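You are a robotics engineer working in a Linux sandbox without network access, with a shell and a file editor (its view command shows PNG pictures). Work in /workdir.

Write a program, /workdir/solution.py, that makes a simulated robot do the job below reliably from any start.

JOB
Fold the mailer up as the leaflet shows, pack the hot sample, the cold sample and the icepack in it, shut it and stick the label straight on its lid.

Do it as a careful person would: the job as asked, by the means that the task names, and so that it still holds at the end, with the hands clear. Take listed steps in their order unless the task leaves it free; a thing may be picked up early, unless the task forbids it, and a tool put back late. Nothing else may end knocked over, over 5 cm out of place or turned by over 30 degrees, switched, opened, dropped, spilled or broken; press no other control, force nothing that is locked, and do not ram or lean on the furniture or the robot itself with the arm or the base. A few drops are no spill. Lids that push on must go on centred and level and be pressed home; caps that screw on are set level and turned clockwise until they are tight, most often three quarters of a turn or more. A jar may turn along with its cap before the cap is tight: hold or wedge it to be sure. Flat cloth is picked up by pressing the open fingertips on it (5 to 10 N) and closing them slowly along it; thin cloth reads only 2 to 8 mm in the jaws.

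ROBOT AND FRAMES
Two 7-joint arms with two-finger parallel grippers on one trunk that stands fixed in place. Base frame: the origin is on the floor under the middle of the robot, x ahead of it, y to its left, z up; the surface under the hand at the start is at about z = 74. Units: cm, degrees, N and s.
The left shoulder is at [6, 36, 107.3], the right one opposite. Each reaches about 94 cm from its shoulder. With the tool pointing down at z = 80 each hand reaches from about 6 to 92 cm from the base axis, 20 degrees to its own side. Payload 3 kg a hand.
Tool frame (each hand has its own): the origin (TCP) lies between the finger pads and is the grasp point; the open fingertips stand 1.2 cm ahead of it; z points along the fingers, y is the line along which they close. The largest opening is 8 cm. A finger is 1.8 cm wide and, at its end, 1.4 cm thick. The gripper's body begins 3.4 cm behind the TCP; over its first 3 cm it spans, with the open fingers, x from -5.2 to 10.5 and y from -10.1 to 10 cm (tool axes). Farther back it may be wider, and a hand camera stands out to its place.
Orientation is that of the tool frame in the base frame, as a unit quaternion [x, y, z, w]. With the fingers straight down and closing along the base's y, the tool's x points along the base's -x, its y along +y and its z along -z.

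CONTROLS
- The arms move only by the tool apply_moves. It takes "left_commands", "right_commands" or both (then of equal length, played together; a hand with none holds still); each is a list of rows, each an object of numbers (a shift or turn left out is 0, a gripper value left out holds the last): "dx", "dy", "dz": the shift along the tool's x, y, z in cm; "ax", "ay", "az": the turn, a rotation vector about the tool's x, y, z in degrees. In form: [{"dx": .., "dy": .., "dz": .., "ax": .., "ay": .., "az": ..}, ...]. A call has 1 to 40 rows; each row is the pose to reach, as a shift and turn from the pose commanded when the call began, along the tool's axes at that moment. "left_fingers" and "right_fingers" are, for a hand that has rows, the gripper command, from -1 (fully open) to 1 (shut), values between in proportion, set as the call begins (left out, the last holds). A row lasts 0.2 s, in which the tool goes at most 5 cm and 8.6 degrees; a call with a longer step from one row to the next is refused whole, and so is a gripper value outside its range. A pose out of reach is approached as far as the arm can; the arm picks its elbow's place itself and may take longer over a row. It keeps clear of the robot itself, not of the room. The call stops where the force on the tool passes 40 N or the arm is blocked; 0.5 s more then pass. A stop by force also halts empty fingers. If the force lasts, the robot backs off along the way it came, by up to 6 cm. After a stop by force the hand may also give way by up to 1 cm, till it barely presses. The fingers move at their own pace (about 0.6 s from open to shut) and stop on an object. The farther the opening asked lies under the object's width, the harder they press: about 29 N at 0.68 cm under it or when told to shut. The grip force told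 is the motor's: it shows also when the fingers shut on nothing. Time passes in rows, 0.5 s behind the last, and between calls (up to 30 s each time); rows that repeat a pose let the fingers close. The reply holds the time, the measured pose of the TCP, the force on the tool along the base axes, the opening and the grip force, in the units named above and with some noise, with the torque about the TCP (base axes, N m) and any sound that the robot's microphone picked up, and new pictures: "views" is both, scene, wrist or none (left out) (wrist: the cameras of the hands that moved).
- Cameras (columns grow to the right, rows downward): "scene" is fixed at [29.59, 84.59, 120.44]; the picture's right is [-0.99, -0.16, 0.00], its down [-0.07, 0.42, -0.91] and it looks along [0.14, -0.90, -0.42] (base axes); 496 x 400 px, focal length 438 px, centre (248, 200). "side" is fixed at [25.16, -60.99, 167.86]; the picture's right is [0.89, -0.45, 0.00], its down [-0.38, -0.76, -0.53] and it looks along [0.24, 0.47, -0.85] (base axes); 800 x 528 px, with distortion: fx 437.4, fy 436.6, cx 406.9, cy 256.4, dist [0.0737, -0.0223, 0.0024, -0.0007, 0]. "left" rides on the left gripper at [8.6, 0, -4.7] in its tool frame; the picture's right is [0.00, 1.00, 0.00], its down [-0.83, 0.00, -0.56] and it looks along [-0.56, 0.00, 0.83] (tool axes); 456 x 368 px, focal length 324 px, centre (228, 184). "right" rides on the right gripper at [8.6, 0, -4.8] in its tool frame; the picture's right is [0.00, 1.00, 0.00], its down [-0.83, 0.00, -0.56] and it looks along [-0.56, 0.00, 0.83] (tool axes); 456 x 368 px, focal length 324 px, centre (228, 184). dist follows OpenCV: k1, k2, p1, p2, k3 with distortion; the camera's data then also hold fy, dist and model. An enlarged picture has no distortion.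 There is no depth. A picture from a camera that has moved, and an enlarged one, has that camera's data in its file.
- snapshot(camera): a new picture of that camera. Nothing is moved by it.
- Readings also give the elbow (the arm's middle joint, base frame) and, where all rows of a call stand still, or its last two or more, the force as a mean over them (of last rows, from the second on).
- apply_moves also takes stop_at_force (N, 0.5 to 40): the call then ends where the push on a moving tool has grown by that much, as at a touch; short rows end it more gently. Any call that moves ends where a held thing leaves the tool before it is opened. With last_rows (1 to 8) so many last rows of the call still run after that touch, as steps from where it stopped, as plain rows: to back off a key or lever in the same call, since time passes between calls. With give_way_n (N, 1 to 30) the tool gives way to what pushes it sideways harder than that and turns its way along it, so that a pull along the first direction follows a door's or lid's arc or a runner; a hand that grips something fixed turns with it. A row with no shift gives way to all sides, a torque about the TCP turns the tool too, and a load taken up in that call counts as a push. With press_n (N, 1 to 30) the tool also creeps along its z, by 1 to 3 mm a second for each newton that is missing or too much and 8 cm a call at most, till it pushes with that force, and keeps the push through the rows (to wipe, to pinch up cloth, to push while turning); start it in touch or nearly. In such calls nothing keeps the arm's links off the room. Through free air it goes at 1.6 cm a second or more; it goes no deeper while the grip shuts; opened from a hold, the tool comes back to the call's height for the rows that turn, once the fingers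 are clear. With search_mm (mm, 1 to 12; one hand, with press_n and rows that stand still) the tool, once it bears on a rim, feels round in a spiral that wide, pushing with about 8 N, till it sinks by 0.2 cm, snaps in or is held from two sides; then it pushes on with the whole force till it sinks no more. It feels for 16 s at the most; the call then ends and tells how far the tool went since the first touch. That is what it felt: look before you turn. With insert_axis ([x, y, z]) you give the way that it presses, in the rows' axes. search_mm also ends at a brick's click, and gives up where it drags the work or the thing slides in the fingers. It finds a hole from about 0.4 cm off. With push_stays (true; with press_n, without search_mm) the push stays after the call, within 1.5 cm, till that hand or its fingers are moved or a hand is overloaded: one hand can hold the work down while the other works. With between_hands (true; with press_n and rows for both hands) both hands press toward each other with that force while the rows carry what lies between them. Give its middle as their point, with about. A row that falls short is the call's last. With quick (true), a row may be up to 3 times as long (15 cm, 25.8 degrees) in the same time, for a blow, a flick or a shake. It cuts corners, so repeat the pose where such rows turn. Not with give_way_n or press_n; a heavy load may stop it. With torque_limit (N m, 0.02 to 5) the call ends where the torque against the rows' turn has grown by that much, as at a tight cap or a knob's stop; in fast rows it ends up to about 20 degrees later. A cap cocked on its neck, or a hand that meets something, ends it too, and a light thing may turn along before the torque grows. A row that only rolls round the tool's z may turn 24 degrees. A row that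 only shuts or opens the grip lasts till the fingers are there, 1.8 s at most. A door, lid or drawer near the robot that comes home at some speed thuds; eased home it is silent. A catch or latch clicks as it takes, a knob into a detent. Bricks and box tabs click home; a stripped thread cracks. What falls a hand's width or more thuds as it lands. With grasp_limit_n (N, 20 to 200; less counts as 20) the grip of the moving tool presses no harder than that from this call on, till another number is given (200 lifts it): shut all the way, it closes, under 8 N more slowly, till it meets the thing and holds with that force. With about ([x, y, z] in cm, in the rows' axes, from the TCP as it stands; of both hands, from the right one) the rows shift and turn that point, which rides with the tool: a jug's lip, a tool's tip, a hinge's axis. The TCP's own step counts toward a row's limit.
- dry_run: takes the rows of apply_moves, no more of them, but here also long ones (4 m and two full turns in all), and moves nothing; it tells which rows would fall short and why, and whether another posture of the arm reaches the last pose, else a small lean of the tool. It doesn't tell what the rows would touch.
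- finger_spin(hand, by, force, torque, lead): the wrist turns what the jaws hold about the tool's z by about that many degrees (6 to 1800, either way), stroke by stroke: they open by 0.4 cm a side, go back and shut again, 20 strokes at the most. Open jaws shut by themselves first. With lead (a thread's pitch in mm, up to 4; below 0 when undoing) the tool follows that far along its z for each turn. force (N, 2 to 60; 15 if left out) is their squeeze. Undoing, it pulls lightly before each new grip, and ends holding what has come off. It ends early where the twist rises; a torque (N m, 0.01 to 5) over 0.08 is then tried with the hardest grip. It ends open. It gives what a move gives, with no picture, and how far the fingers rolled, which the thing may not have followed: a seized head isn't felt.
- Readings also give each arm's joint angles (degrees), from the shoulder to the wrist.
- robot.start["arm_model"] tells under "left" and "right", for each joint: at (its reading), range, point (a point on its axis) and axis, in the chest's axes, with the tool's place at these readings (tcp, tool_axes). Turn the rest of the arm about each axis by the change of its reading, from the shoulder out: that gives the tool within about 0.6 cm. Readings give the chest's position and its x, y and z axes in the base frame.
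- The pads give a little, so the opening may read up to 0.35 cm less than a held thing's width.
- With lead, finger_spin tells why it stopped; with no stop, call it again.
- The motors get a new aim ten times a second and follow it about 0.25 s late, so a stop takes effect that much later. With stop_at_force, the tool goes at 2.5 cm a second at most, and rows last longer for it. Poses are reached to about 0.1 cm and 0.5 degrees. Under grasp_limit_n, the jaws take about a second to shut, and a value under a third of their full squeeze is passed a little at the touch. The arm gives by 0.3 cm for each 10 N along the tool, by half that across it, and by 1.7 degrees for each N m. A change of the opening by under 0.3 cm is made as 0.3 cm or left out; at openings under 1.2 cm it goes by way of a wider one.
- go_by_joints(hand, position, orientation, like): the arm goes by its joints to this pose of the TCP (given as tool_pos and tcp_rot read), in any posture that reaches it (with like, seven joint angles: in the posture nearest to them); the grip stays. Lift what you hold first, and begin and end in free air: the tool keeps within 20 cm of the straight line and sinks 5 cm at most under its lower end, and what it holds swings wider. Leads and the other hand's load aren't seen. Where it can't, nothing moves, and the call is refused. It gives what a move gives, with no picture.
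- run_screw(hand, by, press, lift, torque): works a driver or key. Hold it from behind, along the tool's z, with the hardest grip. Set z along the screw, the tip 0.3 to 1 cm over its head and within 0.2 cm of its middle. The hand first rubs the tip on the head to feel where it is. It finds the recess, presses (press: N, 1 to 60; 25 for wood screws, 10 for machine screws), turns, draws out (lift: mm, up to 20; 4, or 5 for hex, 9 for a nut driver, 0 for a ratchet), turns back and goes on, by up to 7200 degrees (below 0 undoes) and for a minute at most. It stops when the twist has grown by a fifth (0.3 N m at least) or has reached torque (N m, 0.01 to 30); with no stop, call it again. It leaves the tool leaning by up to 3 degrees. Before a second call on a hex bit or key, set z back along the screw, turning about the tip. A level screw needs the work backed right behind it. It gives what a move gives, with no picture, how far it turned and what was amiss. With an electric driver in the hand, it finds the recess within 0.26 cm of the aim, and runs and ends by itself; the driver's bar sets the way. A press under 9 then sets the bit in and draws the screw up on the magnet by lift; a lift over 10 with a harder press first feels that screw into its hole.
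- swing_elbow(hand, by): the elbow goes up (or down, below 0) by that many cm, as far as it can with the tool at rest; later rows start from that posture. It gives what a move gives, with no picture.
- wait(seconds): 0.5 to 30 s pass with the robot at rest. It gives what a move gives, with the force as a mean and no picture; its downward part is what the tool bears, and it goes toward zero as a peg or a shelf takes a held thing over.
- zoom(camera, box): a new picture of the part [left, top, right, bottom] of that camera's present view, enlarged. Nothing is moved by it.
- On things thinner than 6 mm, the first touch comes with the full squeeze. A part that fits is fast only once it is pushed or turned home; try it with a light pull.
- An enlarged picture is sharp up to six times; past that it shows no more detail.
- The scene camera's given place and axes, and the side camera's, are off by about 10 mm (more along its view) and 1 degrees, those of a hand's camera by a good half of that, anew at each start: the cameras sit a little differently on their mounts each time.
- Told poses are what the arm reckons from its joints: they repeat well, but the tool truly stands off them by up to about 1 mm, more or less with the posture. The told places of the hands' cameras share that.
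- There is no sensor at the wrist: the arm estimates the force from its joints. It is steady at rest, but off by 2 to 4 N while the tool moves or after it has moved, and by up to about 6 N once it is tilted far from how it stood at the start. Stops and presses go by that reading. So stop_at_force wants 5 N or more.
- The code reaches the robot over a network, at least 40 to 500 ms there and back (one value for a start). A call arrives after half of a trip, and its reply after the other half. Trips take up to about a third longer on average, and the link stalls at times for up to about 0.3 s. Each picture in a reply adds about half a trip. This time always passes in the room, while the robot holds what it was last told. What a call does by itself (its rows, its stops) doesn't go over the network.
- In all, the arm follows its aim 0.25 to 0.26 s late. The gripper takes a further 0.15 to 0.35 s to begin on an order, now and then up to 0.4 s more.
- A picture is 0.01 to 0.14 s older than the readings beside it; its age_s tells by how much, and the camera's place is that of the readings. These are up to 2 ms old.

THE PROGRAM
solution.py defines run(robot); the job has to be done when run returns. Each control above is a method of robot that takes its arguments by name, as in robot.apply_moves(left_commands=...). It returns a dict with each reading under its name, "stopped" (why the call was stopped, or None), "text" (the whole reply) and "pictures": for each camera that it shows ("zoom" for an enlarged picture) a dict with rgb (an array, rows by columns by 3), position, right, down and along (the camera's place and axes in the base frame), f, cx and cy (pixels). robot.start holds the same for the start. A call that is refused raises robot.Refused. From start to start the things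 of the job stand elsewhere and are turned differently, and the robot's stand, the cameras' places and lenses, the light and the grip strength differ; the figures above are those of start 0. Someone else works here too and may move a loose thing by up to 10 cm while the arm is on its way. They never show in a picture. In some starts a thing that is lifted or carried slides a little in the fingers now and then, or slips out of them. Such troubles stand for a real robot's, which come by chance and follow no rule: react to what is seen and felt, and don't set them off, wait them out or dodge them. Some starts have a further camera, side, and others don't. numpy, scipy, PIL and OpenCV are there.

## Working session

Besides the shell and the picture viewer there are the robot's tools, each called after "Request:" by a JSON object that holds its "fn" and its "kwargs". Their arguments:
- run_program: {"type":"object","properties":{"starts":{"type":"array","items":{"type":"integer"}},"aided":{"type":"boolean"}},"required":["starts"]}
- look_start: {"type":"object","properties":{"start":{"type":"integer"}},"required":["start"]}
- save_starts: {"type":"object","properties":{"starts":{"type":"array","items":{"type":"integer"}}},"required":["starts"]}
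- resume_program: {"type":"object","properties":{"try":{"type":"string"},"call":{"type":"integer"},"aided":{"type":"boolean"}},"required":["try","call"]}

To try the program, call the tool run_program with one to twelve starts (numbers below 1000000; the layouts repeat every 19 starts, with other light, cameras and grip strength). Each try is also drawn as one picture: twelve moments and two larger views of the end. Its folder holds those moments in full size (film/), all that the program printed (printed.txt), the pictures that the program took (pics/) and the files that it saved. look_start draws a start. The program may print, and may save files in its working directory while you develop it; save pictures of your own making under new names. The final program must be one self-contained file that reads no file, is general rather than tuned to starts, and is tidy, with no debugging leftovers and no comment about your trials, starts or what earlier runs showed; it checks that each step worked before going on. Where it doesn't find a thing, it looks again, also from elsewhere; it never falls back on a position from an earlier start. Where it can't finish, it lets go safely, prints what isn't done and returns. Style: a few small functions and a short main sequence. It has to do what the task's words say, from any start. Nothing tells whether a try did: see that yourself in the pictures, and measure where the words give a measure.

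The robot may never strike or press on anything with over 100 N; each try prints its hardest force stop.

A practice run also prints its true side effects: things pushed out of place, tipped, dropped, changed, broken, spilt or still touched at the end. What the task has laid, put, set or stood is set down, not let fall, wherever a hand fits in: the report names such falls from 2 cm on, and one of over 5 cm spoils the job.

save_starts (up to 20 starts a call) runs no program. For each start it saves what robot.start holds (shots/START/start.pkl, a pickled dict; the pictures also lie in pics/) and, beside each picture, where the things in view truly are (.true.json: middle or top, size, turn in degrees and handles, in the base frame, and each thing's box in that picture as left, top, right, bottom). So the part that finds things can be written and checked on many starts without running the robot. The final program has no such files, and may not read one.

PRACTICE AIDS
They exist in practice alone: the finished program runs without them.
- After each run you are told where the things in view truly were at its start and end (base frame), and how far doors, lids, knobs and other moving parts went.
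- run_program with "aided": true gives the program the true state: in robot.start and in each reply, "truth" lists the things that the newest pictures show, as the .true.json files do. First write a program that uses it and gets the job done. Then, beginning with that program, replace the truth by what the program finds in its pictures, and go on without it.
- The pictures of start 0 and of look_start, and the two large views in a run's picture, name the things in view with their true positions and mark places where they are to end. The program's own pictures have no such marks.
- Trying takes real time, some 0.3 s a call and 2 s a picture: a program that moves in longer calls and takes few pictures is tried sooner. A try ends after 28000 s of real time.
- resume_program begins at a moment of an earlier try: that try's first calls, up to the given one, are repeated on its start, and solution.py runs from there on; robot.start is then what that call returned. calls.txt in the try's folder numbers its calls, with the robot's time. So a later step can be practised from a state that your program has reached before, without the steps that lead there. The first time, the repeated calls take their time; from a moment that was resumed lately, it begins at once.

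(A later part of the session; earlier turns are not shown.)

```bash
cd /workdir; for r in 074 077 078 079 080 081 082 084; do echo "== $r"; cut -c1-250 runs/${r}_start16/printed.txt | grep -v "^reset\|^resumed" | head -32; done
```

```text
== 074
survey [38.46 -7.35  1.83  0.23 -0.08  0.09 -0.08  0.18 -0.77 -0.18  0.04  0.43 -0.11  0.11 -0.83] 0.11752728389421144 975
shoved tip [12.64 13.95  0.12] F [0.  0.3 1.7] Fo [0.5 0.4 0.2] 0.0 (array([ 0.1, -0.8,  0.1]), -91.0, 0)   [24, 26, 5, 142, -12, 12, 41]
[32.38 -2.74 -0.04]
closed tip [-7.98  6.89  5.95] F [ 6.2 -1.3  2.3] Fo [-3.3  0.3 11.5] 0.28 (array([0.3, 0. , 2.2]), -90.0, 12) B=6.9 F=30.8 lid=4.4  [64, 12, 7, 156, -97, 44, 73]
swung tip [16.82  6.98  9.9 ] F [ 4.   1.  15.2] Fo [-1.9  0.7 -1.4] 0.28 (array([9.3, 0.2, 4.2]), -90.0, 140) B=138.3 F=5.9 Low=-3.3 lid=2.0  [34, 47, -8, 86, 27, 99, -74]
down tip [-5.92  6.96  4.02] F [0.2 0.9 2.9] Fo [-1.4  0.5 -0.2] 0.28 (array([0. , 0.1, 0.3]), -90.0, 1) B=59.7 F=87.6  [48, 15, 6, 158, -13, 7, -24]
[38.1  0.2 74. ] 0.0
STOPPED stopped in row 8 (right hand): the arm was blocked; the commanded pose is now the measured one
['stopped in row 8 (right hand): the arm was blocked; the commanded pose is now the measured one']
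ABORT
== 077
time_s: 69.1
left_tool_pos: [32.14, 7.0, 77.8]
left_tcp_rot: [0.709, 0.705, 0.0, 0.001]
left_wrist_force: [2.1, 0.9, 2.8]
left_wrist_torque: [0.0, 0.11, -0.02]
left_opening: 0.28
left_gripper_force: 31.8
left_joint angles: [38.6, 16.4, 6.4, 155.6, -12.7, 8.2, -33.1]
left_elbow: [18.47, 24.8, 135.29]
right_tool_pos: [41.82, -23.36, 90.17]
right_tcp_rot: [-0.396, 0.907, 0.103, 0.103]
right_wrist_force: [-0.9, 0.4, -0.4]
right_wrist_torque: [0.05, -0.13, 0.04]
right_opening: 3.0
right_gripper_force: 0.1
right_joint angles: [81.9, -35.2, -81.5, 162.5, -51.0, 25.0, 0.1]
right_elbow: [11.69, -54.2, 133.79]
the right forearm leant on something, up to 15 N
chest position: [-0.0, 0.01, 107.31]
chest axes: [[1.0, 0.0, 0.0], [0.0, 1.0, -0.0001], [0.0, 0.0001, 1.0]]
stops so far: 1
back ear tip [ 4.46 -5.66  2.57] F [-0.5 -1.2  0.1] Fo [0.7 1.8 0.8] 3.0 (array([0.1, 0.1, 0.2]), -89.0, 0) B=62.1 F=88.9 Rbe=148.9  [50, 24, -8, 140, 12, 17, 32]
front ear tip [-2.54 -7.65  2.58] F [ 0.6 -0.1  0. ] Fo [0.7 1.  2.1] 0.0 (array([0. , 0. , 0.2]), -90.0, 0) B=63.3 F=89.1 Rbe=75.8 Rfe=151.0  [52, 18, -6, 152, 11, 11, 36]
off tip [ -3.65 -13.5    9.6 ] F [-1.5 -0.5 -0.9] Fo [0.  0.3 2.4] 0.0 (array([0. , 0. , 0.2]), -90.0, 0) F=89.0 Rbe=75.8 Rfe=77.0  [51, -2, -13, 163, -1, 19, 39]
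[42.  -0.1 74. ] 0.0
pinch tip [-5.86 -5.97  4.02] F [-3.1  0.6  1. ] Fo [0.3 0.2 8.2] 0.28 (array([0.1, 0. , 0.1]), -90.0, 0) B=63.6 F=89.7 Rbe=75.8 Rfe=77.0  [54, 17, -8, 147, 105, 23, -146]
[42.1 -0.1 74. ] 0.0
back ear tip [4.49 5.73 2.64] F [-0.2  1.3  1.1] Fo [-3.3  0.7 10.3] 2.96 (array([0.1, 0. , 0.1]), -90.0, 0) B=60.6 F=89.5 Lbe=150.2 Rbe=75.8 Rfe=76.9  [47, 27, -9, 134, 11, 20, 29]
front ear tip [-2.55  7.64  2.57] F [0.8 2.7 1.1] Fo [-2.8  0.3  8.6] 0.0 (array([ 0.3, -0.2,  0.2]), -91.0, 0) B=60.4 F=88.9 Lbe=76.9 Lfe=154.5 Rbe=75.8 Rfe=76.9  [47, 20, -5, 147, 9, 13, 34]
off tip [-3.76 13.66  9.52] F [-0.2  0.4 -0.2] Fo [-2.7 -0.9  9.4] 0.0 (array([ 0.2, -0.1,  0.1]), -91.0, 0) F=89.1 Lbe=76.9 Lfe=78.8 Rbe=75.8 Rfe=76.9  [45, 2, -10, 157, 2, 20, 34]
[ears] t=None ([42.3, -0.2, 74.1], -91.0, 0) B=60 F=89 Lfe=79 Rbe=76 Rfe=77 | flat: Liw,Lwing,Riw,Row,Rwt
== 078
tipped tip [-5.83 -6.1   3.98] F [-1.4  1.1 -1.8] Fo [-0.   1.2 -0.4] 0.28 (array([ 0. , -0.1,  0. ]), -90.0, 88) B=88.3 F=89.9  
dragged tip [-5.74 -6.07  4.07] F [-5.7  3.4  0.9] Fo [ 0.1  1.3 -0.3] 0.28 (array([0. , 0. , 0.2]), -90.0, 87) B=86.7 F=92.4  
o 55 tip [-3.8  19.06  7.81] F [-1.5  2.3  0.4] Fo [-4.2  3.4 -0.8] 4.56 (array([0. , 0.1, 0.2]), -91.0, 86) F=85.2 Liw=5.3 Low=56.0 Lwt=6.4  
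o 90 tip [-3.79 13.29 10.87] F [-1.5  3.7 -1.1] Fo [-6.7  3.3 -0.5] 4.54 (array([0. , 0. , 0.2]), -91.0, 87) F=87.1 Liw=5.0 Low=90.4 Lwt=6.6  
flat tip [-0.56  8.28  7.12] F [-1.9  1.7  1.2] Fo [-7.   3.2 -1.8] 4.56 (array([0. , 0. , 0.1]), -91.0, 87) F=87.2 Liw=9.5 Low=90.4 Lwt=79.1  
w 5.3 tip [-0.49  7.87  4.07] F [-0.7 -0.2  1.5] Fo [-6.8  3.2 -2.3] 5.28 (array([ 0.,  0., -0.]), -90.0, 87) B=86.7 F=87.5 Liw=18.8 Low=90.4 Lwt=99.3  
w 2.0 tip [-0.52  9.4   2.32] F [ 1.3 -5.   2.5] Fo [-6.5  4.1 -3.1] 2.26 (array([ 0.,  0., -0.]), -90.0, 87) F=87.3 Liw=63.2 Low=89.1 Lwt=97.9  
shut tip [-0.5   9.7   2.53] F [ 0.3 -2.8  3.3] Fo [-7.6  4.1 -4.4] 1.6 (array([ 0. ,  0.1, -0.1]), -90.0, 87) F=87.0 Liw=91.2 Low=89.3 Lwt=78.1  
twist tip [-0.49  9.96  2.41] F [ 0.4 -0.8 -2.6] Fo [-9.6  3.  -3.9] 0.9 (array([ 0. ,  0. , -0.3]), -90.0, 90) F=84.5 Liw=109.0 Low=89.9 Lwt=71.1  
light tip [-0.52  9.94  2.52] F [ 1.3  0.6 -0.6] Fo [-7.6  6.1 -2.6] 1.2 (array([ 0. ,  0.1, -0.3]), -90.0, 90) F=84.3 Liw=104.9 Low=89.6 Lwt=70.3  
palm 2.15 tip [-0.54  9.95  2.29] F [1.8 1.  0.7] Fo [-8.2  5.6 -4.3] 1.2 (array([ 0. ,  0.1, -0.4]), -90.0, 90) F=84.3 Liw=105.2 Low=89.7 Lwt=70.1  
palm 1.9 tip [-0.54  9.92  2.08] F [0.5 2.1 2.6] Fo [-8.4  5.2 -5. ] 1.2 (array([-0.1,  0. , -0.5]), -89.0, 90) F=84.4 Liw=105.8 Low=90.0 Lwt=69.6  
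palm 1.65 tip [-0.54  9.94  1.82] F [0.9 0.1 2.8] Fo [-7.9  6.2 -5.3] 1.2 (array([-0.1,  0. , -0.7]), -89.0, 90) F=84.3 Liw=106.4 Low=90.0 Lwt=69.4  
out tip [-0.53 10.    8.26] F [ 0.6  1.4 -0.4] Fo [-7.   6.  -1.7] 2.98 (array([-0.1,  0. , -0.4]), -90.0, 90) F=83.8 Liw=58.7 Low=55.4 Lwt=55.4  
[rolled] t=None ([36.8, 0.0, 80.1], -90.0, 90) F=84 Lbe=88 Lfe=83 Liw=59 Low=55 Lwt=55 Rbe=76 Rfe=77 Row=1 | flat: Lwing,lid
== 079
shut tip [-0.52  9.84  2.62] F [1.2 1.4 0.4] Fo [-12.    3.9  -3.4] 1.36 (array([0. , 0.1, 0. ]), -90.0, 87) F=88.3 Liw=98.1 Low=89.3 Lwt=74.1  
24.8
twist tip [-0.55  9.97  2.58] F [-0.2  1.7 -3.6] Fo [-10.2   4.3  -2. ] 0.94 (array([0., 0., 0.]), -90.0, 87) F=88.2 Liw=109.8 Low=89.9 Lwt=70.2  
31.9
lean 0 tip [-0.55 10.    2.63] F [-0.4  2.2  0. ] Fo [-11.    3.5  -2.5] 0.9 (array([0., 0., 0.]), -90.0, 87) F=88.4 Liw=106.2 Low=90.0 Lwt=74.0  
31.2
lean -5 tip [-0.55 10.03  2.75] F [-0.6  4.8  0.9] Fo [-11.3   2.5  -2.6] 0.96 (array([0. , 0. , 0.1]), -90.0, 87) F=88.4 Liw=101.7 Low=90.4 Lwt=78.6  
31.7
  TEXT 175.8 ['heard: click, click']
lean -10 tip [-0.54 10.04  2.73] F [-0.5  7.2  3.3] Fo [-12.1   0.6  -3.3] 1.08 (array([0., 0., 0.]), -90.0, 87) F=88.4 Liw=99.5 Low=90.4 Lwt=80.9 ['heard: click, click'] 
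32.3
lean -14 tip [-0.54 10.04  2.72] F [-0.3 10.1  2.2] Fo [-11.2  -1.1  -3.1] 1.2 (array([ 0. , -0.1,  0. ]), -91.0, 87) F=88.5 Liw=97.8 Low=90.4 Lwt=82.6  
32.1
open tip [-0.49  9.92  2.44] F [-0.4 -1.8  0.9] Fo [-9.8  0.1 -1.7] 3.02 (array([ 0. , -0.1,  0. ]), -90.0, 88) F=88.5 Liw=96.7 Low=89.6 Lwt=82.6  
0.1
out tip [-0.54  9.97  8.21] F [-0.8  0.6 -1.6] Fo [-9.1 -0.4 -1.7] 3.02 (array([ 0. , -0.1,  0. ]), -90.0, 88) F=88.5 Liw=96.7 Low=89.6 Lwt=82.6  
0.1
[rolled] t=None ([37.1, -0.1, 80.0], -90.0, 88) F=88 Lbe=90 Lfe=90 Liw=97 Low=90 Lwt=83 Rbe=76 Rfe=77 Row=1 | flat: Lwing,lid
== 080
pinch tip [-5.96  6.04  3.99] F [-1.3  5.   0.4] Fo [-6.   1.6 -2.4] 0.28 (array([-0.1,  0. ,  0.1]), -90.0, 88) B=88.2 F=88.8 Low=89.6 Lwt=82.7 Rbe=75.7 Rfe=76.9  [19, 43, -1, 107, 51, 107, -70]
o 55 tip [ -3.83 -19.11   7.84] F [-0.8 -0.1  0.1] Fo [-2.8  1.2  2. ] 4.56 (array([ 0. , -0.1,  0.2]), -90.0, 86) B=86.3 F=86.4 Low=89.6 Lwt=82.7 Rbe=84.9 Riw=4.5 Row=56.9 Rwt=5.8  [-35, 7, 55, 154, -25, 18, 43]
o 90 tip [ -3.84 -13.29  10.9 ] F [-1.3 -0.4 -1.7] Fo [-7.5  4.9 -0. ] 4.56 (array([ 0. , -0.1,  0.2]), -89.0, 87) B=87.2 F=87.6 Low=89.6 Lwt=82.8 Rbe=90.0 Rfe=90.0 Riw=6.3 Row=90.4 Rwt=8.2  [-28, 28, 54, 130, -20, 51, 40]
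flat tip [-0.49 -8.26  7.08] F [-2.5  2.3 -0.1] Fo [-7.7  3.4 -1.1] 4.58 (array([ 0. , -0.1,  0.1]), -90.0, 87) F=87.7 Low=89.6 Lwt=82.8 Rbe=89.7 Rfe=89.7 Riw=9.8 Row=90.1 Rwt=78.8  [-12, 63, 45, 91, -5, 100, 39]
w 5.3 tip [-0.54 -7.89  4.16] F [1.3 0.1 1.8] Fo [-6.   0.4 -3.7] 5.32 (array([-0. ,  0.3, -1. ]), -96.0, 87) B=87.4 F=87.8 Low=89.6 Lwt=82.8 Rbe=89.9 Rfe=89.9 Riw=8.1 Row=90.3 Rwt=90.8  [-11, 69, 44, 87, 0, 108, 41]
w 2.0 tip [-0.56 -9.42  2.41] F [1.5 6.1 0.4] Fo [-5.5  1.1 -2.1] 2.04 (array([-0.1,  0.9, -1.8]), -102.0, 89) B=88.8 F=86.7 Low=89.6 Lwt=82.8 Rbe=89.2 Rfe=89.1 Riw=9.6 Row=86.5 Rwt=95.3  [-12, 71, 43, 89, 2, 111, 41]
shut tip [-0.48 -9.84  2.63] F [ 1.7  3.2 -1.5] Fo [-9.6  1.8 -3.4] 0.0 (array([-0.1,  1. , -1.7]), -103.0, 89) F=87.2 Low=89.6 Lwt=82.8 Rbe=88.7 Rfe=88.2 Riw=7.1 Row=78.8 Rwt=94.8  [-15, 70, 44, 91, 3, 108, 42]
twist tip [-0.54 -9.94  2.73] F [ 0.7  1.7 -1.2] Fo [-7.4  0.9 -1.4] 0.0 (array([-0.1,  1. , -1.7]), -103.0, 89) F=87.2 Low=89.6 Lwt=82.8 Rbe=88.6 Rfe=88.1 Riw=6.8 Row=77.6 Rwt=93.5  [-15, 70, 43, 91, 4, 108, 41]
lean -5 tip [-0.55 -9.91  2.69] F [ 0.6  2.  -0. ] Fo [-9.4  0.2 -1.8] 0.0 (array([-0.1,  1. , -1.8]), -103.0, 89) F=87.2 Low=89.6 Lwt=82.8 Rbe=88.6 Rfe=88.0 Riw=7.5 Row=77.1 Rwt=95.5  [-10, 72, 43, 86, -1, 115, 40]
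lean -10 tip [-0.52 -9.86  2.7 ] F [-0.7 -0.5  1.8] Fo [-7.4  0.3 -1.6] 0.0 (array([-0.1,  1. , -1.8]), -104.0, 89) F=87.2 Low=89.6 Lwt=82.8 Rbe=88.6 Rfe=90.4 Riw=8.2 Row=77.4 Rwt=95.1  [-6, 73, 43, 82, -4, 119, 39]
lean -14 tip [-0.56 -9.84  2.64] F [0.8 1.9 2.3] Fo [-8.1  0.6 -2.2] 0.0 (array([-0.1,  1.1, -1.9]), -104.0, 89) F=87.2 Low=89.6 Lwt=82.8 Rbe=88.6 Rfe=88.5 Riw=8.2 Row=77.3 Rwt=95.1  [-4, 74, 43, 80, -6, 122, 38]
out tip [-0.52 -9.95  8.19] F [-0.4  2.9 -2.8] Fo [-6.6  1.5 -1. ] 3.0 (array([-0.1,  1.2, -1.8]), -104.0, 90) F=87.4 Low=89.6 Lwt=82.8 Rbe=86.8 Rfe=84.8 Riw=1.3 Rwt=55.1  [-13, 62, 45, 92, -7, 99, 38]
[rolled] t=None ([35.3, 1.2, 80.0], -104.0, 90) F=87 Lfe=90 Low=90 Rbe=87 Rfe=85 Riw=1 Row=52 Rwt=55 | flat: lid,Rwing
== 081
o 55 tip [ -3.82 -20.55   7.81] F [-0.5 -0.1 -1.6] Fo [-1.6  0.4  0.9] 7.56 (array([ 0. , -0.1,  0.2]), -89.0, 86) B=86.3 F=86.5 Riw=4.7 Row=57.1 Rwt=5.9  
o 90 tip [ -3.5  -14.79  10.84] F [-0.7 -2.  -1. ] Fo [-9.2  0.5  0.9] 7.56 (array([ 0. , -0.1,  0.2]), -89.0, 87) B=87.8 F=87.1 Riw=6.1 Row=90.4 Rwt=8.1  
150 tip [-0.33 -8.63  6.59] F [-1.5  0.6  0.8] Fo [-7.7  0.6 -0.4] 7.58 (array([ 0. , -0.1,  0.1]), -89.0, 87) F=87.3 Riw=11.5 Row=90.4 Rwt=47.5  
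planted tip [-0.48 -7.75  5.67] F [ 1.9 -1.9 -0.2] Fo [-8.3  4.7 -1.6] 7.62 (array([ 0.,  0., -0.]), -90.0, 87) B=87.8 F=87.4 Riw=10.8 Row=90.4  
w 6.6 tip [-0.49 -7.76  5.04] F [ 0.6 -3.3 -0.4] Fo [-9.6  7.1 -0.1] 6.68 (array([ 0.,  0., -0.]), -90.0, 87) B=87.8 F=87.5 Riw=11.1 Row=90.4  
w 5.7 tip [-0.49 -7.82  4.24] F [ 0.4 -2.7 -0.8] Fo [-8.8  6.8 -0.4] 5.76 (array([ 0. ,  0.1, -0. ]), -90.0, 87) B=87.8 F=87.5 Riw=10.4 Row=90.4  
STOPPED stopped in row 2 (right hand): the held thing left the tool; the commanded pose is now the measured one
w 4.7 tip [-0.51 -8.11  3.56] F [-0.2 -3.4 -1. ] Fo [-8.9  7.7 -0.7] 4.68 (array([ 0. ,  0.1, -0. ]), -90.0, 87) B=87.8 F=87.5 Riw=22.4 Row=90.4  
w 3.7 tip [-0.51 -8.59  2.93] F [-0.9  1.3  0.5] Fo [-8.9  5.5 -2.1] 3.72 (array([ 0. ,  0.1, -0.1]), -90.0, 87) B=87.8 F=87.5 Riw=38.0 Row=90.4 Rwt=99.5  
w 2.8 tip [-0.5  -9.06  2.61] F [-0.1  1.5 -0.2] Fo [-7.6  4.  -1.2] 2.78 (array([ 0. ,  0. , -0.1]), -91.0, 87) B=87.8 F=87.5 Riw=51.4 Row=90.4 Rwt=99.4  
w 2.0 tip [-0.51 -9.4   2.55] F [-0.   1.2  1.5] Fo [-7.8  5.1 -1.6] 2.12 (array([ 0. ,  0. , -0.1]), -91.0, 87) B=87.9 F=87.5 Riw=61.5 Row=89.7 Rwt=98.6  
shut tip [-0.5  -9.61  2.69] F [ 0.7  6.1 -0.2] Fo [-11.5   3.3   1.4] 1.92 (array([ 0. , -0.1, -0.1]), -91.0, 88) B=87.9 F=87.8 Riw=68.2 Row=89.1 Rwt=94.3  
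twist tip [ -0.51 -10.08   2.72] F [ 0.4 -0.5 -2.1] Fo [-12.1   1.9  -2.8] 0.96 (array([ 0. , -0.1, -0.2]), -91.0, 87) B=88.0 F=88.4 Riw=109.1 Row=89.9 Rwt=69.4  
  TEXT 231.4 ['heard: click, click']
lean -5 tip [ -0.5  -10.13   2.8 ] F [ 2.1 -3.7  1.4] Fo [-11.7   2.9  -2.1] 1.0 (array([ 0. ,  0. , -0.1]), -91.0, 88) B=87.9 F=88.1 Riw=100.9 Row=90.4 Rwt=79.5 ['heard: click, click'] 
lean -10 tip [ -0.5  -10.12   2.74] F [ 0.2 -6.1  3. ] Fo [-11.6   5.1  -2.9] 1.12 (array([ 0. ,  0.1, -0.1]), -91.0, 88) B=87.9 F=88.2 Riw=99.5 Row=90.4 Rwt=80.9  
lean -14 tip [ -0.5  -10.14   2.76] F [ 0.7 -8.5  2.9] Fo [-11.7   6.3  -2.3] 1.26 (array([ 0. ,  0.1, -0.1]), -91.0, 88) B=88.0 F=88.3 Riw=97.8 Row=90.4 Rwt=82.6  
out tip [-0.46 -9.88  8.28] F [ 0.   1.9 -1.7] Fo [-8.5  4.3  0.8] 2.98 (array([ 0. ,  0.1, -0.1]), -91.0, 88) F=88.4 Riw=96.5 Row=89.6 Rwt=82.8  
[rolled] t=None ([37.0, 0.1, 80.0], -91.0, 88) B=89 F=88 Low=90 Lwt=83 Rfe=90 Riw=96 Row=90 Rwt=83 | flat: lid,Rwing
== 082
stood tip [-5.83  6.01  4.  ] F [-1.2  1.7  5.8] Fo [-0.9  1.  -1. ] 0.28 (array([ 0.2, -0.1,  0.2]), -90.0, 1) B=89.0  [33, 20, 8, 142, 99, 20, -146]
[46.1 -0.1 74. ] 0.0
STOPPED stopped in row 15 (left hand): the force on the tool passed its limit at 40 N (the readings are from after the stop); the commanded pose is now the measured one
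['stopped in row 15 (left hand): the force on the tool passed its limit at 40 N (the readings are from after the stop); the commanded pose is now the measured one']
ABORT
== 084
pinch tip [ 5.88 -2.69 21.13] F [-1.6 -0.4 -0.7] Fo [-0.8  1.4 13.6] 0.28 (array([ 0.2, -0.1,  0.2]), -90.0, 0) B=89.5 Lwt=82.8 lid=1.5  [42, 8, -9, 129, 28, 36, -78]
turned tip [11.05 -2.62 15.6 ] F [ 0.1 -2.3  1. ] Fo [-0.4  1.2 11.3] 0.28 (array([ 0.2, -0.1,  0.1]), -90.0, 0) B=87.6 Lwt=82.8 lid=-40.9 tuck=118.8  [7, 22, 30, 136, -158, 56, 75]
back tip [10.66 -2.63 18.54] F [-0.2  0.8  0.7] Fo [-1.5  2.8 12.5] 0.28 (array([ 0.2, -0.1,  0.1]), -90.0, 0) B=89.9 Lwt=82.8 lid=-34.6 tuck=70.6  [11, 18, 13, 124, -102, 0, 29]
off tip [ 6.55 -2.64 23.62] F [-1.7 -0.6 -2.3] Fo [ 1.2  2.4 11.1] 5.02 (array([ 0.2, -0.1,  0.2]), -90.0, 0) B=89.3 Lwt=82.9 lid=-19.8 tuck=60.7  [12, 5, 15, 136, -78, -1, 8]
[46.2 -0.1 74. ] 0.0 -19.7 60.6
in tip [ 0.11 -5.12  2.58] F [2.2 1.1 1.8] Fo [-1.1 -0.4  1. ] 3.92 (array([0. , 0. , 0.1]), -90.0, 0) B=89.4 Lwt=82.9 lid=-19.7 Rwt=82.8  [40, 32, 5, 128, 3, 8, 41]
out tip [-1.41 14.99  8.43] F [-0.2 -0.7  1. ] Fo [-2.   1.5 -0.4] 4.6 (array([0. , 0. , 0.1]), -90.0, 0) B=89.4 Lwt=82.9 lid=-19.7 tuck=60.6  [8, 10, 22, 154, 22, 6, 7]
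in tip [ 0.11 -0.05  2.08] F [0.2 2.7 4.8] Fo [-0.7  0.2  0. ] 3.92 (array([0. , 0. , 0.1]), -90.0, 0) B=89.4 Lwt=82.9 lid=-19.7 Rwt=82.8  [33, 30, 7, 129, -25, 17, 63]
out tip [-1.44 15.03  8.42] F [0.4 1.2 0.4] Fo [ 0.1 -0.5  0.7] 4.62 (array([0. , 0. , 0.1]), -90.0, 0) B=89.4 Lwt=82.9 lid=-19.7 tuck=60.6  [17, 10, 10, 152, -17, 14, 43]
in tip [0.14 5.02 2.7 ] F [1.2 0.  4.3] Fo [-1.6  0.2 -1.4] 4.32 (array([0. , 0. , 0.1]), -90.0, 0) B=89.4 Lwt=82.9 lid=-19.7 Rwt=82.8  [27, 28, 11, 131, -37, 28, 71]
out tip [-1.46 15.04  8.43] F [1.1 1.  1. ] Fo [-1.3  0.5 -1. ] 5.02 (array([0. , 0. , 0.1]), -90.0, 0) B=89.4 Lwt=82.9 lid=-19.7 tuck=60.6  [18, 10, 11, 147, -33, 26, 59]
[46.2 -0.1 74. ] 0.0 [('hot sample', array([ 0.1, -5.3,  1.1]), 0.0), ('cold sample', array([ 0.1, -0.4,  1.1]), 0.0), ('icepack', array([0.1, 5.1, 1.1]), 0.0)]
pinch tip [ 5.91 12.21 12.34] F [0.2 2.  0.1] Fo [-2.5  1.3 -2. ] 0.28 (array([ 2.5,  0. , -1.5]), -90.0, 0) Lwt=82.9 Rwt=82.8  [27, 26, -18, 124, 75, 70, 57]
pinch tip [  5.92 -12.25  12.32] F [-2.5  1.3 -2. ] Fo [0.2 2.  0.1] 0.26 (array([ 2.5,  0. , -1.5]), -90.0, 0) Lwt=82.9 Rwt=82.8  [27, 26, -18, 124, 75, 70, 57]
turned tip [ 3.23 10.7  12.31] F [1.5 1.9 2. ] Fo [ 0.6 -1.7 -2.8] 0.28 (array([ 2.5,  0. , -1.5]), -90.0, 0) Lwing=61.4 Lwt=82.9 lid=-19.7 Rwing=62.0 Rwt=82.8  [47, 14, -13, 133, 140, 8, 54]
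turned tip [  3.19 -10.62  12.34] F [ 0.6 -1.7 -2.8] Fo [1.5 1.9 2. ] 0.28 (array([ 2.5,  0. , -1.5]), -90.0, 0) Lwing=61.4 Lwt=82.9 lid=-19.7 Rwing=62.0 Rwt=82.8  [47, 14, -13, 133, 140, 7, 54]
rest tip [ 6.37 15.78 13.15] F [-0.5  2.2 -1.2] Fo [-1.8  1.1 -2.4] 4.92 (array([ 2.2,  0.1, -1.6]), -89.0, 0) B=89.9 Lwing=29.3 Lwt=82.9 lid=-15.1 Rwing=29.5 Rwt=82.8 tuck=60.6  [24, 28, -22, 124, 80, 80, 50]
rest tip [  6.39 -15.8   13.17] F [-1.8  1.1 -2.4] Fo [-0.5  2.2 -1.2] 4.9 (array([ 2.2,  0.1, -1.6]), -89.0, 0) B=89.9 Lwing=29.3 Lwt=82.9 lid=-15.1 Rwing=29.5 Rwt=82.8 tuck=60.6  [24, 28, -22, 124, 80, 81, 50]
90 tip [ 3.64  9.82 13.09] F [0.1 3.9 0.3] Fo [-2.1 -0.1 -2.1] 4.9 (array([ 2.1,  0.1, -1.6]), -88.0, 0) Lwing=91.7 Lwt=82.9 lid=-16.9 Rwing=88.3 Rwt=82.8 tuck=60.6  [28, 24, -18, 129, 84, 74, 51]
90 tip [ 3.6  -9.73 13.09] F [-2.1 -0.1 -2.1] Fo [0.1 3.9 0.3] 4.9 (array([ 2.1,  0.1, -1.6]), -88.0, 0) Lwing=91.7 Lwt=82.9 lid=-16.9 Rwing=88.3 Rwt=82.8 tuck=60.6  [28, 24, -18, 129, 84, 75, 51]
120 tip [ 4.21  7.35 13.11] F [-0.6  3.8  0.6] Fo [-2.3 -0.1 -1.9] 4.92 (array([ 2.1, -0.3, -1.7]), -88.0, 0) B=89.9 Lwing=125.3 Lwt=82.9 lid=-16.8 Rwing=125.1 Rwt=82.8 tuck=60.6  [29, 26, -16, 127, 86, 73, 52]
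120 tip [ 4.18 -7.36 13.13] F [-2.3 -0.1 -1.9] Fo [-0.6  3.8  0.6] 4.92 (array([ 2.1, -0.3, -1.7]), -88.0, 0) B=89.9 Lwing=125.3 Lwt=82.9 lid=-16.8 Rwing=125.1 Rwt=82.8 tuck=60.6  [29, 25, -16, 127, 86, 73, 52]
3.2 tip [ 4.43  6.6  13.12] F [0.4 3.2 1. ] Fo [-0.3  0.4 -1. ] 3.22 (array([ 2.4,  0. , -1.6]), -90.0, 0) B=89.8 Lwing=135.3 Lwt=82.9 lid=-20.4 Rwing=136.4 Rwt=82.8 tuck=60.6  [30, 26, -16, 126, 87, 72, 53]
3.2 tip [ 4.42 -6.6  13.1 ] F [-0.3  0.4 -1. ] Fo [0.4 3.2 1. ] 3.22 (array([ 2.4,  0. , -1.6]), -90.0, 0) B=89.8 Lwing=135.3 Lwt=82.9 lid=-20.4 Rwing=136.4 Rwt=82.8 tuck=60.6  [29, 26, -16, 126, 87, 73, 52]
2.0 tip [ 5.03  6.28 13.05] F [ 0.2  1.  -0.3] Fo [-1.1  0.5 -1.4] 2.04 (array([ 2.5,  0. , -1.5]), -90.0, 0) B=89.7 Lwing=152.1 Lwt=82.9 lid=-19.6 Rwing=153.1 Rwt=82.9 tuck=60.5  [29, 27, -15, 125, 87, 72, 53]
2.0 tip [ 5.04 -6.27 13.07] F [-1.1  0.5 -1.4] Fo [ 0.2  1.  -0.3] 2.0 (array([ 2.5,  0. , -1.5]), -90.0, 0) B=89.7 Lwing=152.1 Lwt=82.9 lid=-19.6 Rwing=153.1 Rwt=82.9 tuck=60.5  [29, 27, -15, 125, 87, 73, 53]
1.2 tip [ 5.35  6.31 13.04] F [ 1.6  1.8 -0.9] Fo [-2.2  0.4 -3. ] 1.08 (array([ 2.3,  0. , -1.5]), -90.0, 0) B=89.7 Lwing=166.4 Lwt=82.9 lid=-19.2 Rwing=167.2 Rwt=82.9 tuck=60.5  [29, 27, -15, 124, 87, 73, 53]
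1.2 tip [ 5.31 -6.28 13.05] F [-2.2  0.4 -3. ] Fo [ 1.6  1.8 -0.9] 1.04 (array([ 2.3,  0. , -1.5]), -90.0, 0) B=89.7 Lwing=166.4 Lwt=82.9 lid=-19.2 Rwing=167.2 Rwt=82.9 tuck=60.5  [29, 28, -15, 124, 87, 73, 53]
105 tip [ 3.74  8.52 13.13] F [-0.6  1.7 -0.2] Fo [-1.2  1.  -2.8] 4.88 (array([ 1.4, -0.1, -1.9]), -92.0, 0) Lwing=104.4 Lwt=82.9 lid=-20.1 Rwing=114.0 Rwt=82.9 tuck=60.5  [28, 24, -16, 128, 86, 73, 52]
105 tip [ 3.73 -8.49 13.14] F [-1.2  1.  -2.8] Fo [-0.6  1.7 -0.2] 4.96 (array([ 1.4, -0.1, -1.9]), -92.0, 0) Lwing=104.4 Lwt=82.9 lid=-20.1 Rwing=114.0 Rwt=82.9 tuck=60.5  [28, 24, -16, 128, 85, 74, 52]
[wings] t=None ([45.0, -0.2, 74.1], -92.0, 0) B=90 Liw=96 Lwing=104 Low=90 Lwt=83 lid=-20 Riw=96 Rwing=114 Row=90 Rwt=83 tuck=60 | flat: 
```

```bash
cd /workdir; cat dev/layouts.py; python3 dev/layouts.py | head -40
```

```text
import pickle,json,glob,numpy as np,cv2
img=np.full((4*330,5*330,3),255,np.uint8)
def rect(c,s,yaw):
    a=np.radians(yaw); R=np.array([[np.cos(a),-np.sin(a)],[np.sin(a),np.cos(a)]])
    return np.array([c[:2]+R@np.array([i*s[0]/2,j*s[1]/2]) for i,j in((1,1),(1,-1),(-1,-1),(-1,1))])
half=[(-12.2,0),(-12.2,13),(-10.3,15.35),(-6.15,15.35),(-5.95,10.3),(-5.95,16.6),(-5.3,23.3),(5.3,23.3),(5.95,16.6),(5.95,10.3),(6.15,15.35),(10.3,15.35),(12,10),(12.3,9.2),(17,14.5),(20.9,14.5),(22.75,9.2),(23.7,8.65),(29.3,8.65)]
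out=np.array(half+[(u,-v) for u,v in half[::-1]])
for i in range(19):
    th={}
    for f in glob.glob(f'shots/{i}/pics/*.true.json'):
        for t in json.load(open(f))['things']: th[t['name']]=t
    ox,oy=(i%5)*330,(i//5)*330
    px=lambda P:np.array([[ox+165-2.5*p[1],oy+320-2.9*p[0]*2.5/2.9] for p in P],np.int32)
    cv2.rectangle(img,(ox,oy),(ox+329,oy+329),(200,200,200)); cv2.putText(img,str(i),(ox+5,oy+20),0,0.7,(0,0,0),2)
    for x in range(20,100,20): cv2.polylines(img,[px([(x,-60),(x,60)])],0,(225,225,225))
    for y in range(-60,61,20): cv2.polylines(img,[px([(10,y),(100,y)])],0,(225,225,225))
    m=th['mailer']; a=np.radians(m['yaw']+90); R=np.array([[np.cos(a),-np.sin(a)],[np.sin(a),np.cos(a)]])
    B=np.array(m['centre'][:2])+out@R.T
    cv2.polylines(img,[px(B)],1,(200,80,0),2)
    line=f"{i}: box {m['centre'][:2]} psi {m['yaw']+90:.0f} minx {B[:,0].min():.1f}"
    t=th.get('sample tray')
    if t: Q=rect(np.array(t['centre']),t['size'],t['yaw']); cv2.polylines(img,[px(Q)],1,(0,150,0),2); line+=f" tray ymin {Q[:,1].min():.0f} at x {Q[Q[:,1].argmin(),0]:.0f} xmin {Q[:,0].min():.0f}"
    t=th.get('label')
    if t:
        a=np.radians(t['yaw']); c=np.array(t['centre'][:2])+3.35*np.array([-np.sin(a),np.cos(a)])
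        Q=rect(c,(12,11.8),t['yaw']); cv2.polylines(img,[px(Q)],1,(0,0,0),2); cv2.polylines(img,[px(rect(np.array(t['centre']),t['size'],t['yaw']))],1,(0,0,255),1); line+=f" feeder ymax {Q[:,1].max():.0f} x {Q[:,0].min():.0f}..{Q[:,0].max():.0f}"
    t=th.get('sample box leaflet')
    if t:
        Q=rect(np.array(t['centre']),(t['size'][0],t['size'][1]) if 'size' in t else (36,10),t['yaw']); cv2.polylines(img,[px(Q)],1,(150,0,150),2); line+=f" leaflet {t['centre']} {t.get('size')} {t['yaw']}"
    print(line)
cv2.imwrite('/tmp/lay.png',img)
0: box [39.8, -4.2] psi -27 minx 23.0 tray ymin 19 at x 46 xmin 26 feeder ymax -37 x 42..58
1: box [55.2, 0.8] psi -54 minx 33.2 tray ymin 16 at x 49 xmin 39 feeder ymax -32 x 52..67
2: box [41.0, -11.1] psi -10 minx 26.7 tray ymin 20 at x 50 xmin 27 feeder ymax -38 x 43..58
3: box [50.0, 1.9] psi -34 minx 32.6 tray ymin 26 at x 58 xmin 34 feeder ymax -26 x 54..69
4: box [41.0, 8.3] psi 29 minx 24.0 tray ymin 29 at x 60 xmin 37 feeder ymax -26 x 43..56
5: box [48.7, -4.1] psi -17 minx 33.2 tray ymin 21 at x 49 xmin 41 feeder ymax -37 x 53..70
6: box [49.0, -3.7] psi 10 minx 34.7 tray ymin 29 at x 38 xmin 36 feeder ymax -33 x 60..73
7: box [51.4, -0.5] psi 67 minx 27.9 tray ymin 28 at x 51 xmin 35 feeder ymax -26 x 53..68
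8: box [41.1, 2.6] psi -26 minx 24.4 tray ymin 28 at x 62 xmin 39 feeder ymax -29 x 50..63
9: box [40.4, 1.6] psi -19 minx 24.6 tray ymin 26 at x 52 xmin 43 feeder ymax -30 x 46..58 leaflet [80.8, -0.2, 87.3] [42.0, 19.3, 26.5] -89.0
10: box [45.0, 6.6] psi -36 minx 27.0 tray ymin 29 at x 48 xmin 33 feeder ymax -28 x 51..65
11: box [52.8, -8.0] psi -3 minx 39.9 tray ymin 30 at x 73 xmin 49 feeder ymax -30 x 56..71
12: box [52.4, -16.1] psi 7 minx 38.7 tray ymin 12 at x 64 xmin 42 feeder ymax -43 x 54..70
13: box [52.7, -5.1] psi 21 minx 36.7 tray ymin 16 at x 56 xmin 41 feeder ymax -35 x 59..73
14: box [40.0, -7.4] psi -14 minx 25.0 tray ymin 13 at x 53 xmin 35 feeder ymax -37 x 49..64
15: box [43.7, 0.5] psi -21 minx 27.7 tray ymin 30 at x 54 xmin 37 feeder ymax -25 x 50..65 leaflet [87.0, 4.5, 87.3] [42.0, 19.3, 26.5] -86.0
16: box [38.5, -7.3] psi 2 minx 25.9 tray ymin 24 at x 50 xmin 44 feeder ymax -35 x 41..57 leaflet [80.9, -15.8, 87.3] [42.0, 19.3, 26.5] -105.0
17: box [47.1, -7.4] psi 14 minx 32.1 tray ymin 17 at x 56 xmin 40 feeder ymax -32 x 50..63
18: box [53.5, -0.5] psi 38 minx 35.0 feeder ymax -30 x 59..74
```

View /tmp/lay.png

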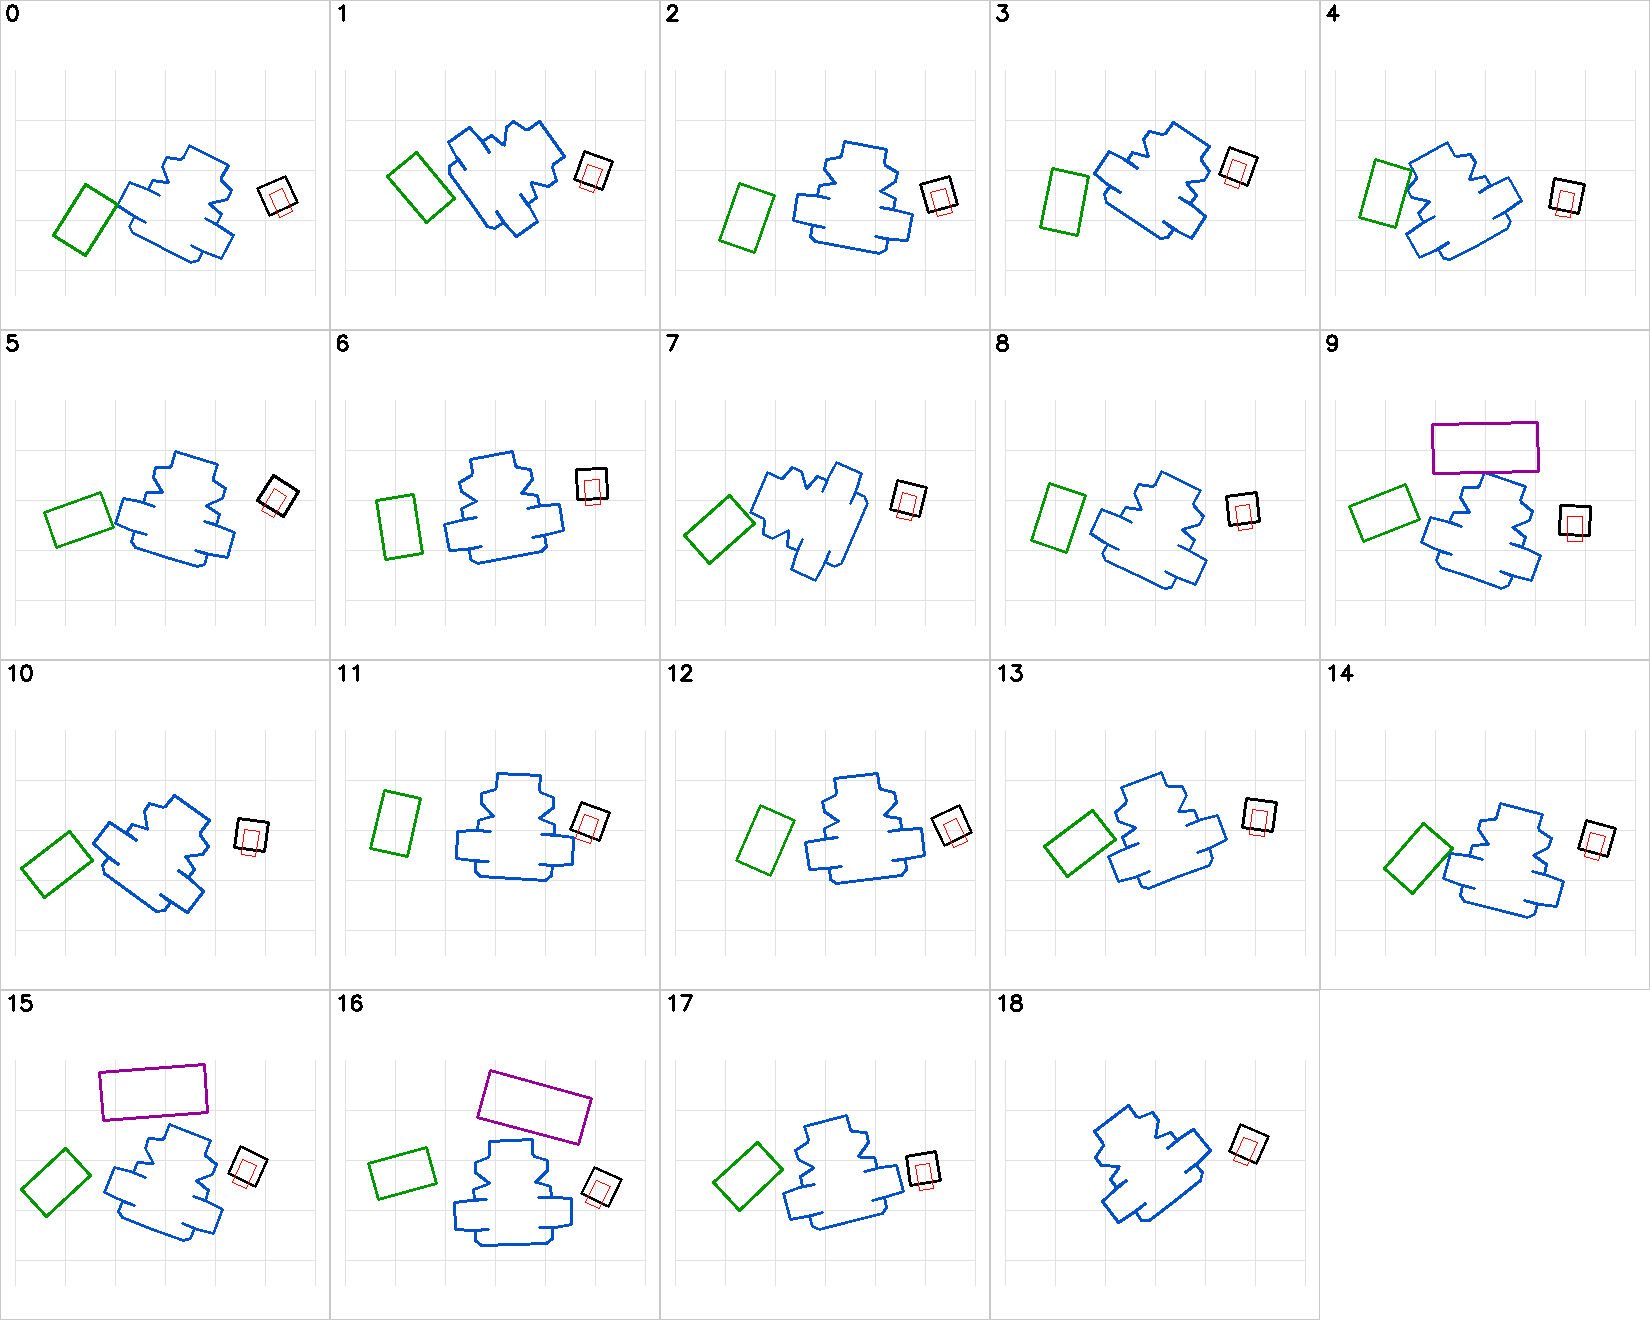

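```bash
cd /workdir; grep -il "drag\|slide" runs/*/solution.py | head -20; grep -n -i "def drag\|def slide" -A12 $(grep -il "def drag\|def slide" runs/*/solution.py | head -1) | cut -c1-220; for r in $(grep -il "def drag\|def slide" runs/*/solution.py | head -3); do echo $r; head -12 $(dirname $r)/printed.txt | cut -c1-250; done; ls runs | head -40 | tr '\n' ' '
```

```text
runs/024_start0/solution.py
runs/060_start16/solution.py
runs/061_start16/solution.py
runs/062_start16/solution.py
runs/063_start16/solution.py
runs/064_start16/solution.py
runs/065_start16/solution.py
runs/066_start16/solution.py
runs/067_start16/solution.py
runs/068_start16/solution.py
runs/069_start16/solution.py
runs/070_start16/solution.py
runs/071_start16/solution.py
runs/072_start16/solution.py
runs/074_start16/solution.py
runs/075_start16/solution.py
runs/076_start16/solution.py
runs/077_start16/solution.py
runs/078_start16/solution.py
runs/079_start16/solution.py
002_start0 003_start0 004_start6 005_start6 006_start6 007_start6 008_start6 009_start6 010_start6 011_start6 012_start6 013_start7 014_start7 015_start7 016_start7 017_start7 018_start7 019_start7 020_start7 021_start7 022_start7 023_start7 024_start0 025_start16 026_start16 027_start16 028_start16 029_start16 030_start16 031_start16 032_start16 033_start16 034_start16 035_start16 036_start16 037_start16 038_start16 039_start16 040_start16 041_start16 
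```

```bash
cd /workdir; grep -n -i "drag\|slide" -B2 -A8 runs/024_start0/solution.py | cut -c1-220 | head -50; cut -c1-250 runs/024_start0/printed.txt | head -20; sed -n '/^def run/,$p' runs/005_start6/solution.py | cut -c1-200 | head -30; cut -c1-200 runs/005_start6/printed.txt | head
```

```text
109-    b.go(right=[at(m.p(3,0,8),Rd(m)),at(m.p(3,0,0.9),Rd(m))],right_fingers=-1)
110-    b.go(right=[at(m.p(3,0,0.08),Rd(m))]*2,step=0.2); rep(b,m,'right',(0,0,1.2),'press')
111:    b.go(right=[at(g.p(3,0,0.08),Rd(g))],step=1,turn=3); rep(b,g,'right',(0,0,1.2),'dragged')
112-    b.go(right=[at(g.p(3,0,10),Rd(g))])
113:    m=now(b); print('now',m.o,m.ang); show(b,'drag')
114-    V=-3.5
115-    R0=frame(-Z,x=-m.v)
116-    def pose(th,d=4.6,dz=0):
117-        t=np.radians(th); return (m.p(-5.9-d*np.cos(t),V,0.14+d*np.sin(t)+dz),rot(m.v,th-90)@R0)
118-    p,R=pose(35)
119-    b.go(right=[(m.p(-8,V,12),R0),(p-6*R[:,2]+2*Z,R),(p-3*R[:,2],R)],views='wrist'); P=lambda t:rep(b,m,'right',(0,0,0),t); P('pre')
120-    b.go(right=[(p,R)],step=1,views='wrist'); P('in')
121-    if b.last['stopped']: return
press tip [ 2.97 -0.02  0.34] F [-0.4 -0.9  6.3] Fo [ 0.4 -0.1  0.8] 8.01 (array([0. , 0. , 0.1]), -117.0, 0)  
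STOPPED stopped in row 8 (right hand): the force on the tool passed its limit at 40 N (the readings are from after the stop); the commanded pose is now the measured one
dragged tip [ 7.94 -4.73  0.32] F [0.3 0.3 0.7] Fo [ 0.3 -0.1  0.3] 8.01 (array([ 8. , -6.1,  0.2]), -120.0, 0)  
now [38.3 -3.1 74. ] -30.0
[drag] t=None ([38.3, -3.1, 74.1], -120.0, 0)  | flat: B,F,Lbe,Lfe,Liw,Low,Lwt,Rfe,Row,Rwt
pre tip [-13.    -3.49   5.82] F [ 3.5 -0.6  1.5] Fo [ 0.5 -0.2  0.6] 8.01 (array([0. , 0. , 0.1]), -120.0, 0)  
off right 3.04 [26.38 -0.15 78.95] [28.18 -1.3  76.78] [55.9, 26.6, 20.3, 137.5, -69.2, 65.6, 73.5] ['chest axes: [[1.0, 0.0, 0.0008], [0.0, 1.0, -0.0001], [-0.0008, 0.0001, 1.0]]']
in tip [-11.8   -3.41   4.95] F [-18.4 -10.2  32.4] Fo [ 0.4 -0.1  0.3] 7.8 (array([0. , 0. , 0.1]), -120.0, 0)  
STOPPED stopped in row 2 (right hand): the force on the tool passed its limit at 47 N (the readings are from after the stop); the commanded pose is now the measured one
closed tip [-11.7   -3.28   4.89] F [ 2.7 -4.2 11.9] Fo [ 0.8  0.6 -0.3] 7.8 (array([0. , 0. , 0.1]), -120.0, 0)  
[-0.01, 0.14, 0.14]
[closed] t=None ([38.3, -3.1, 74.1], -120.0, 0)  | flat: B,F,Lfe,Low,Lwt,Rbe,Rfe,Riw,Row,Rwt
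STOPPED stopped in row 2 (right hand): the force on the tool passed its limit at 50 N (the readings are from after the stop); the commanded pose is now the measured one
at 60 tip [-11.55  -3.29   4.8 ] F [3.  1.2 4.3] Fo [0.5 0.6 0. ] 7.77 (array([0. , 0. , 0.1]), -120.0, 0)  
[-0.01, 0.22, -0.09]
at 90 tip [-5.83 -3.46  4.72] F [0.5 0.5 0.3] Fo [ 0.5  0.9 -0.5] 7.53 (array([0. , 0. , 0.1]), -120.0, 0)  
[-0.2, 0.04, 0.13]
open tip [-5.84 -3.48  4.72] F [0.4 0.2 0.2] Fo [ 0.7  0.8 -0.5] 8.01 (array([0. , 0. , 0.1]), -120.0, 0)  
[open] t=None ([38.3, -3.1, 74.1], -120.0, 0)  | flat: B,F,Lfe,Low,Lwt,Rbe,Rfe,Riw,Row,Rwt
[10s] t=None ([38.3, -3.1, 74.1], -120.0, 0)  | flat: B,F,Lfe,Low,Lwt,Rbe,Rfe,Riw,Row,Rwt
def run(robot):
    b=Bot(robot); m=truthM(robot.start)
    RL=rot(m.u,-15)@frame(-Z,x=m.v); RR=rot(m.v,-3)@frame(-Z,x=-m.v)
    b.go(left=[at(m.p(3,7,15),RL)],right=[at(m.p(-9,-6,15),RR)],left_fingers=1,right_fingers=-1)
    b.go(left=[at(m.p(3,7,1.0),RL)])
    r=b.go(left=[b.cmd['left']]*6,press_n=8,push_stays=True); print(r['text']); b.cmd['left']=b.meas('left')
    sy=np.sign(RR[:,1]@-m.u); off=(0,4*sy,1.2)
    b.go(right=[at(m.p(-12.8,-6,0.8),RR,off)]); forces(b)
    r=b.go(right=[at(m.p(-12.8,-6,-0.6),RR,off)],step=0.2,stop_at_force=5); forces(b,'touch')
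    p,R=b.meas('right'); z0=m.loc(p+R@off)[2]; print('tip z',z0)
    b.go(right=[at(m.p(-12.8,-6,z0+0.03),RR,off)]); forces(b)
    b.go(right=[at(m.p(-12.0,-6,z0+0.03),RR,off)],step=0.2); forces(b,'push')
    show(b,'pushed')
    def pt(th,L): return at(m.p(-5.9-L*np.cos(np.radians(th)),-6,z0+0.03+L*np.sin(np.radians(th))),RR,off)
    b.go(right=[pt(t,6.1-t*0.01) for t in range(2,22,2)]); forces(b,'20')
    show(b,'20',('side','scene'))
    b.go(right=[pt(t,6.1-t*0.015) for t in range(24,62,4)]); forces(b,'60')
    show(b,'60')
    for top in (60,90,110,130,150):
        b.go(right=[pt(t,5.2) for t in range(60,top+1,5)]); forces(b,top)
        show(b,f'at {top}')
        b.go(right=[pt(t,5.2) for t in range(top,15,-10)])
        show(b,f'rel {top}')
        b.go(right=[pt(t,5.2) for t in range(20,60,10)])
off left 0.5 [50.76  3.85 75.7 ] [50.68  4.02 76.16]
time_s: 7.3
left_tool_pos: [50.76, 3.85, 75.7]
left_tcp_rot: [0.636, 0.761, -0.083, 0.099]
left_wrist_force: [-2.2, 1.2, 7.1]
left_mean force: [-0.8, 1.58, 4.42]
left_still pressing with: 8
left_wrist_torque: [0.14, 0.35, 0.06]
left_opening: 0.0
left_gripper_force: 28.4
```

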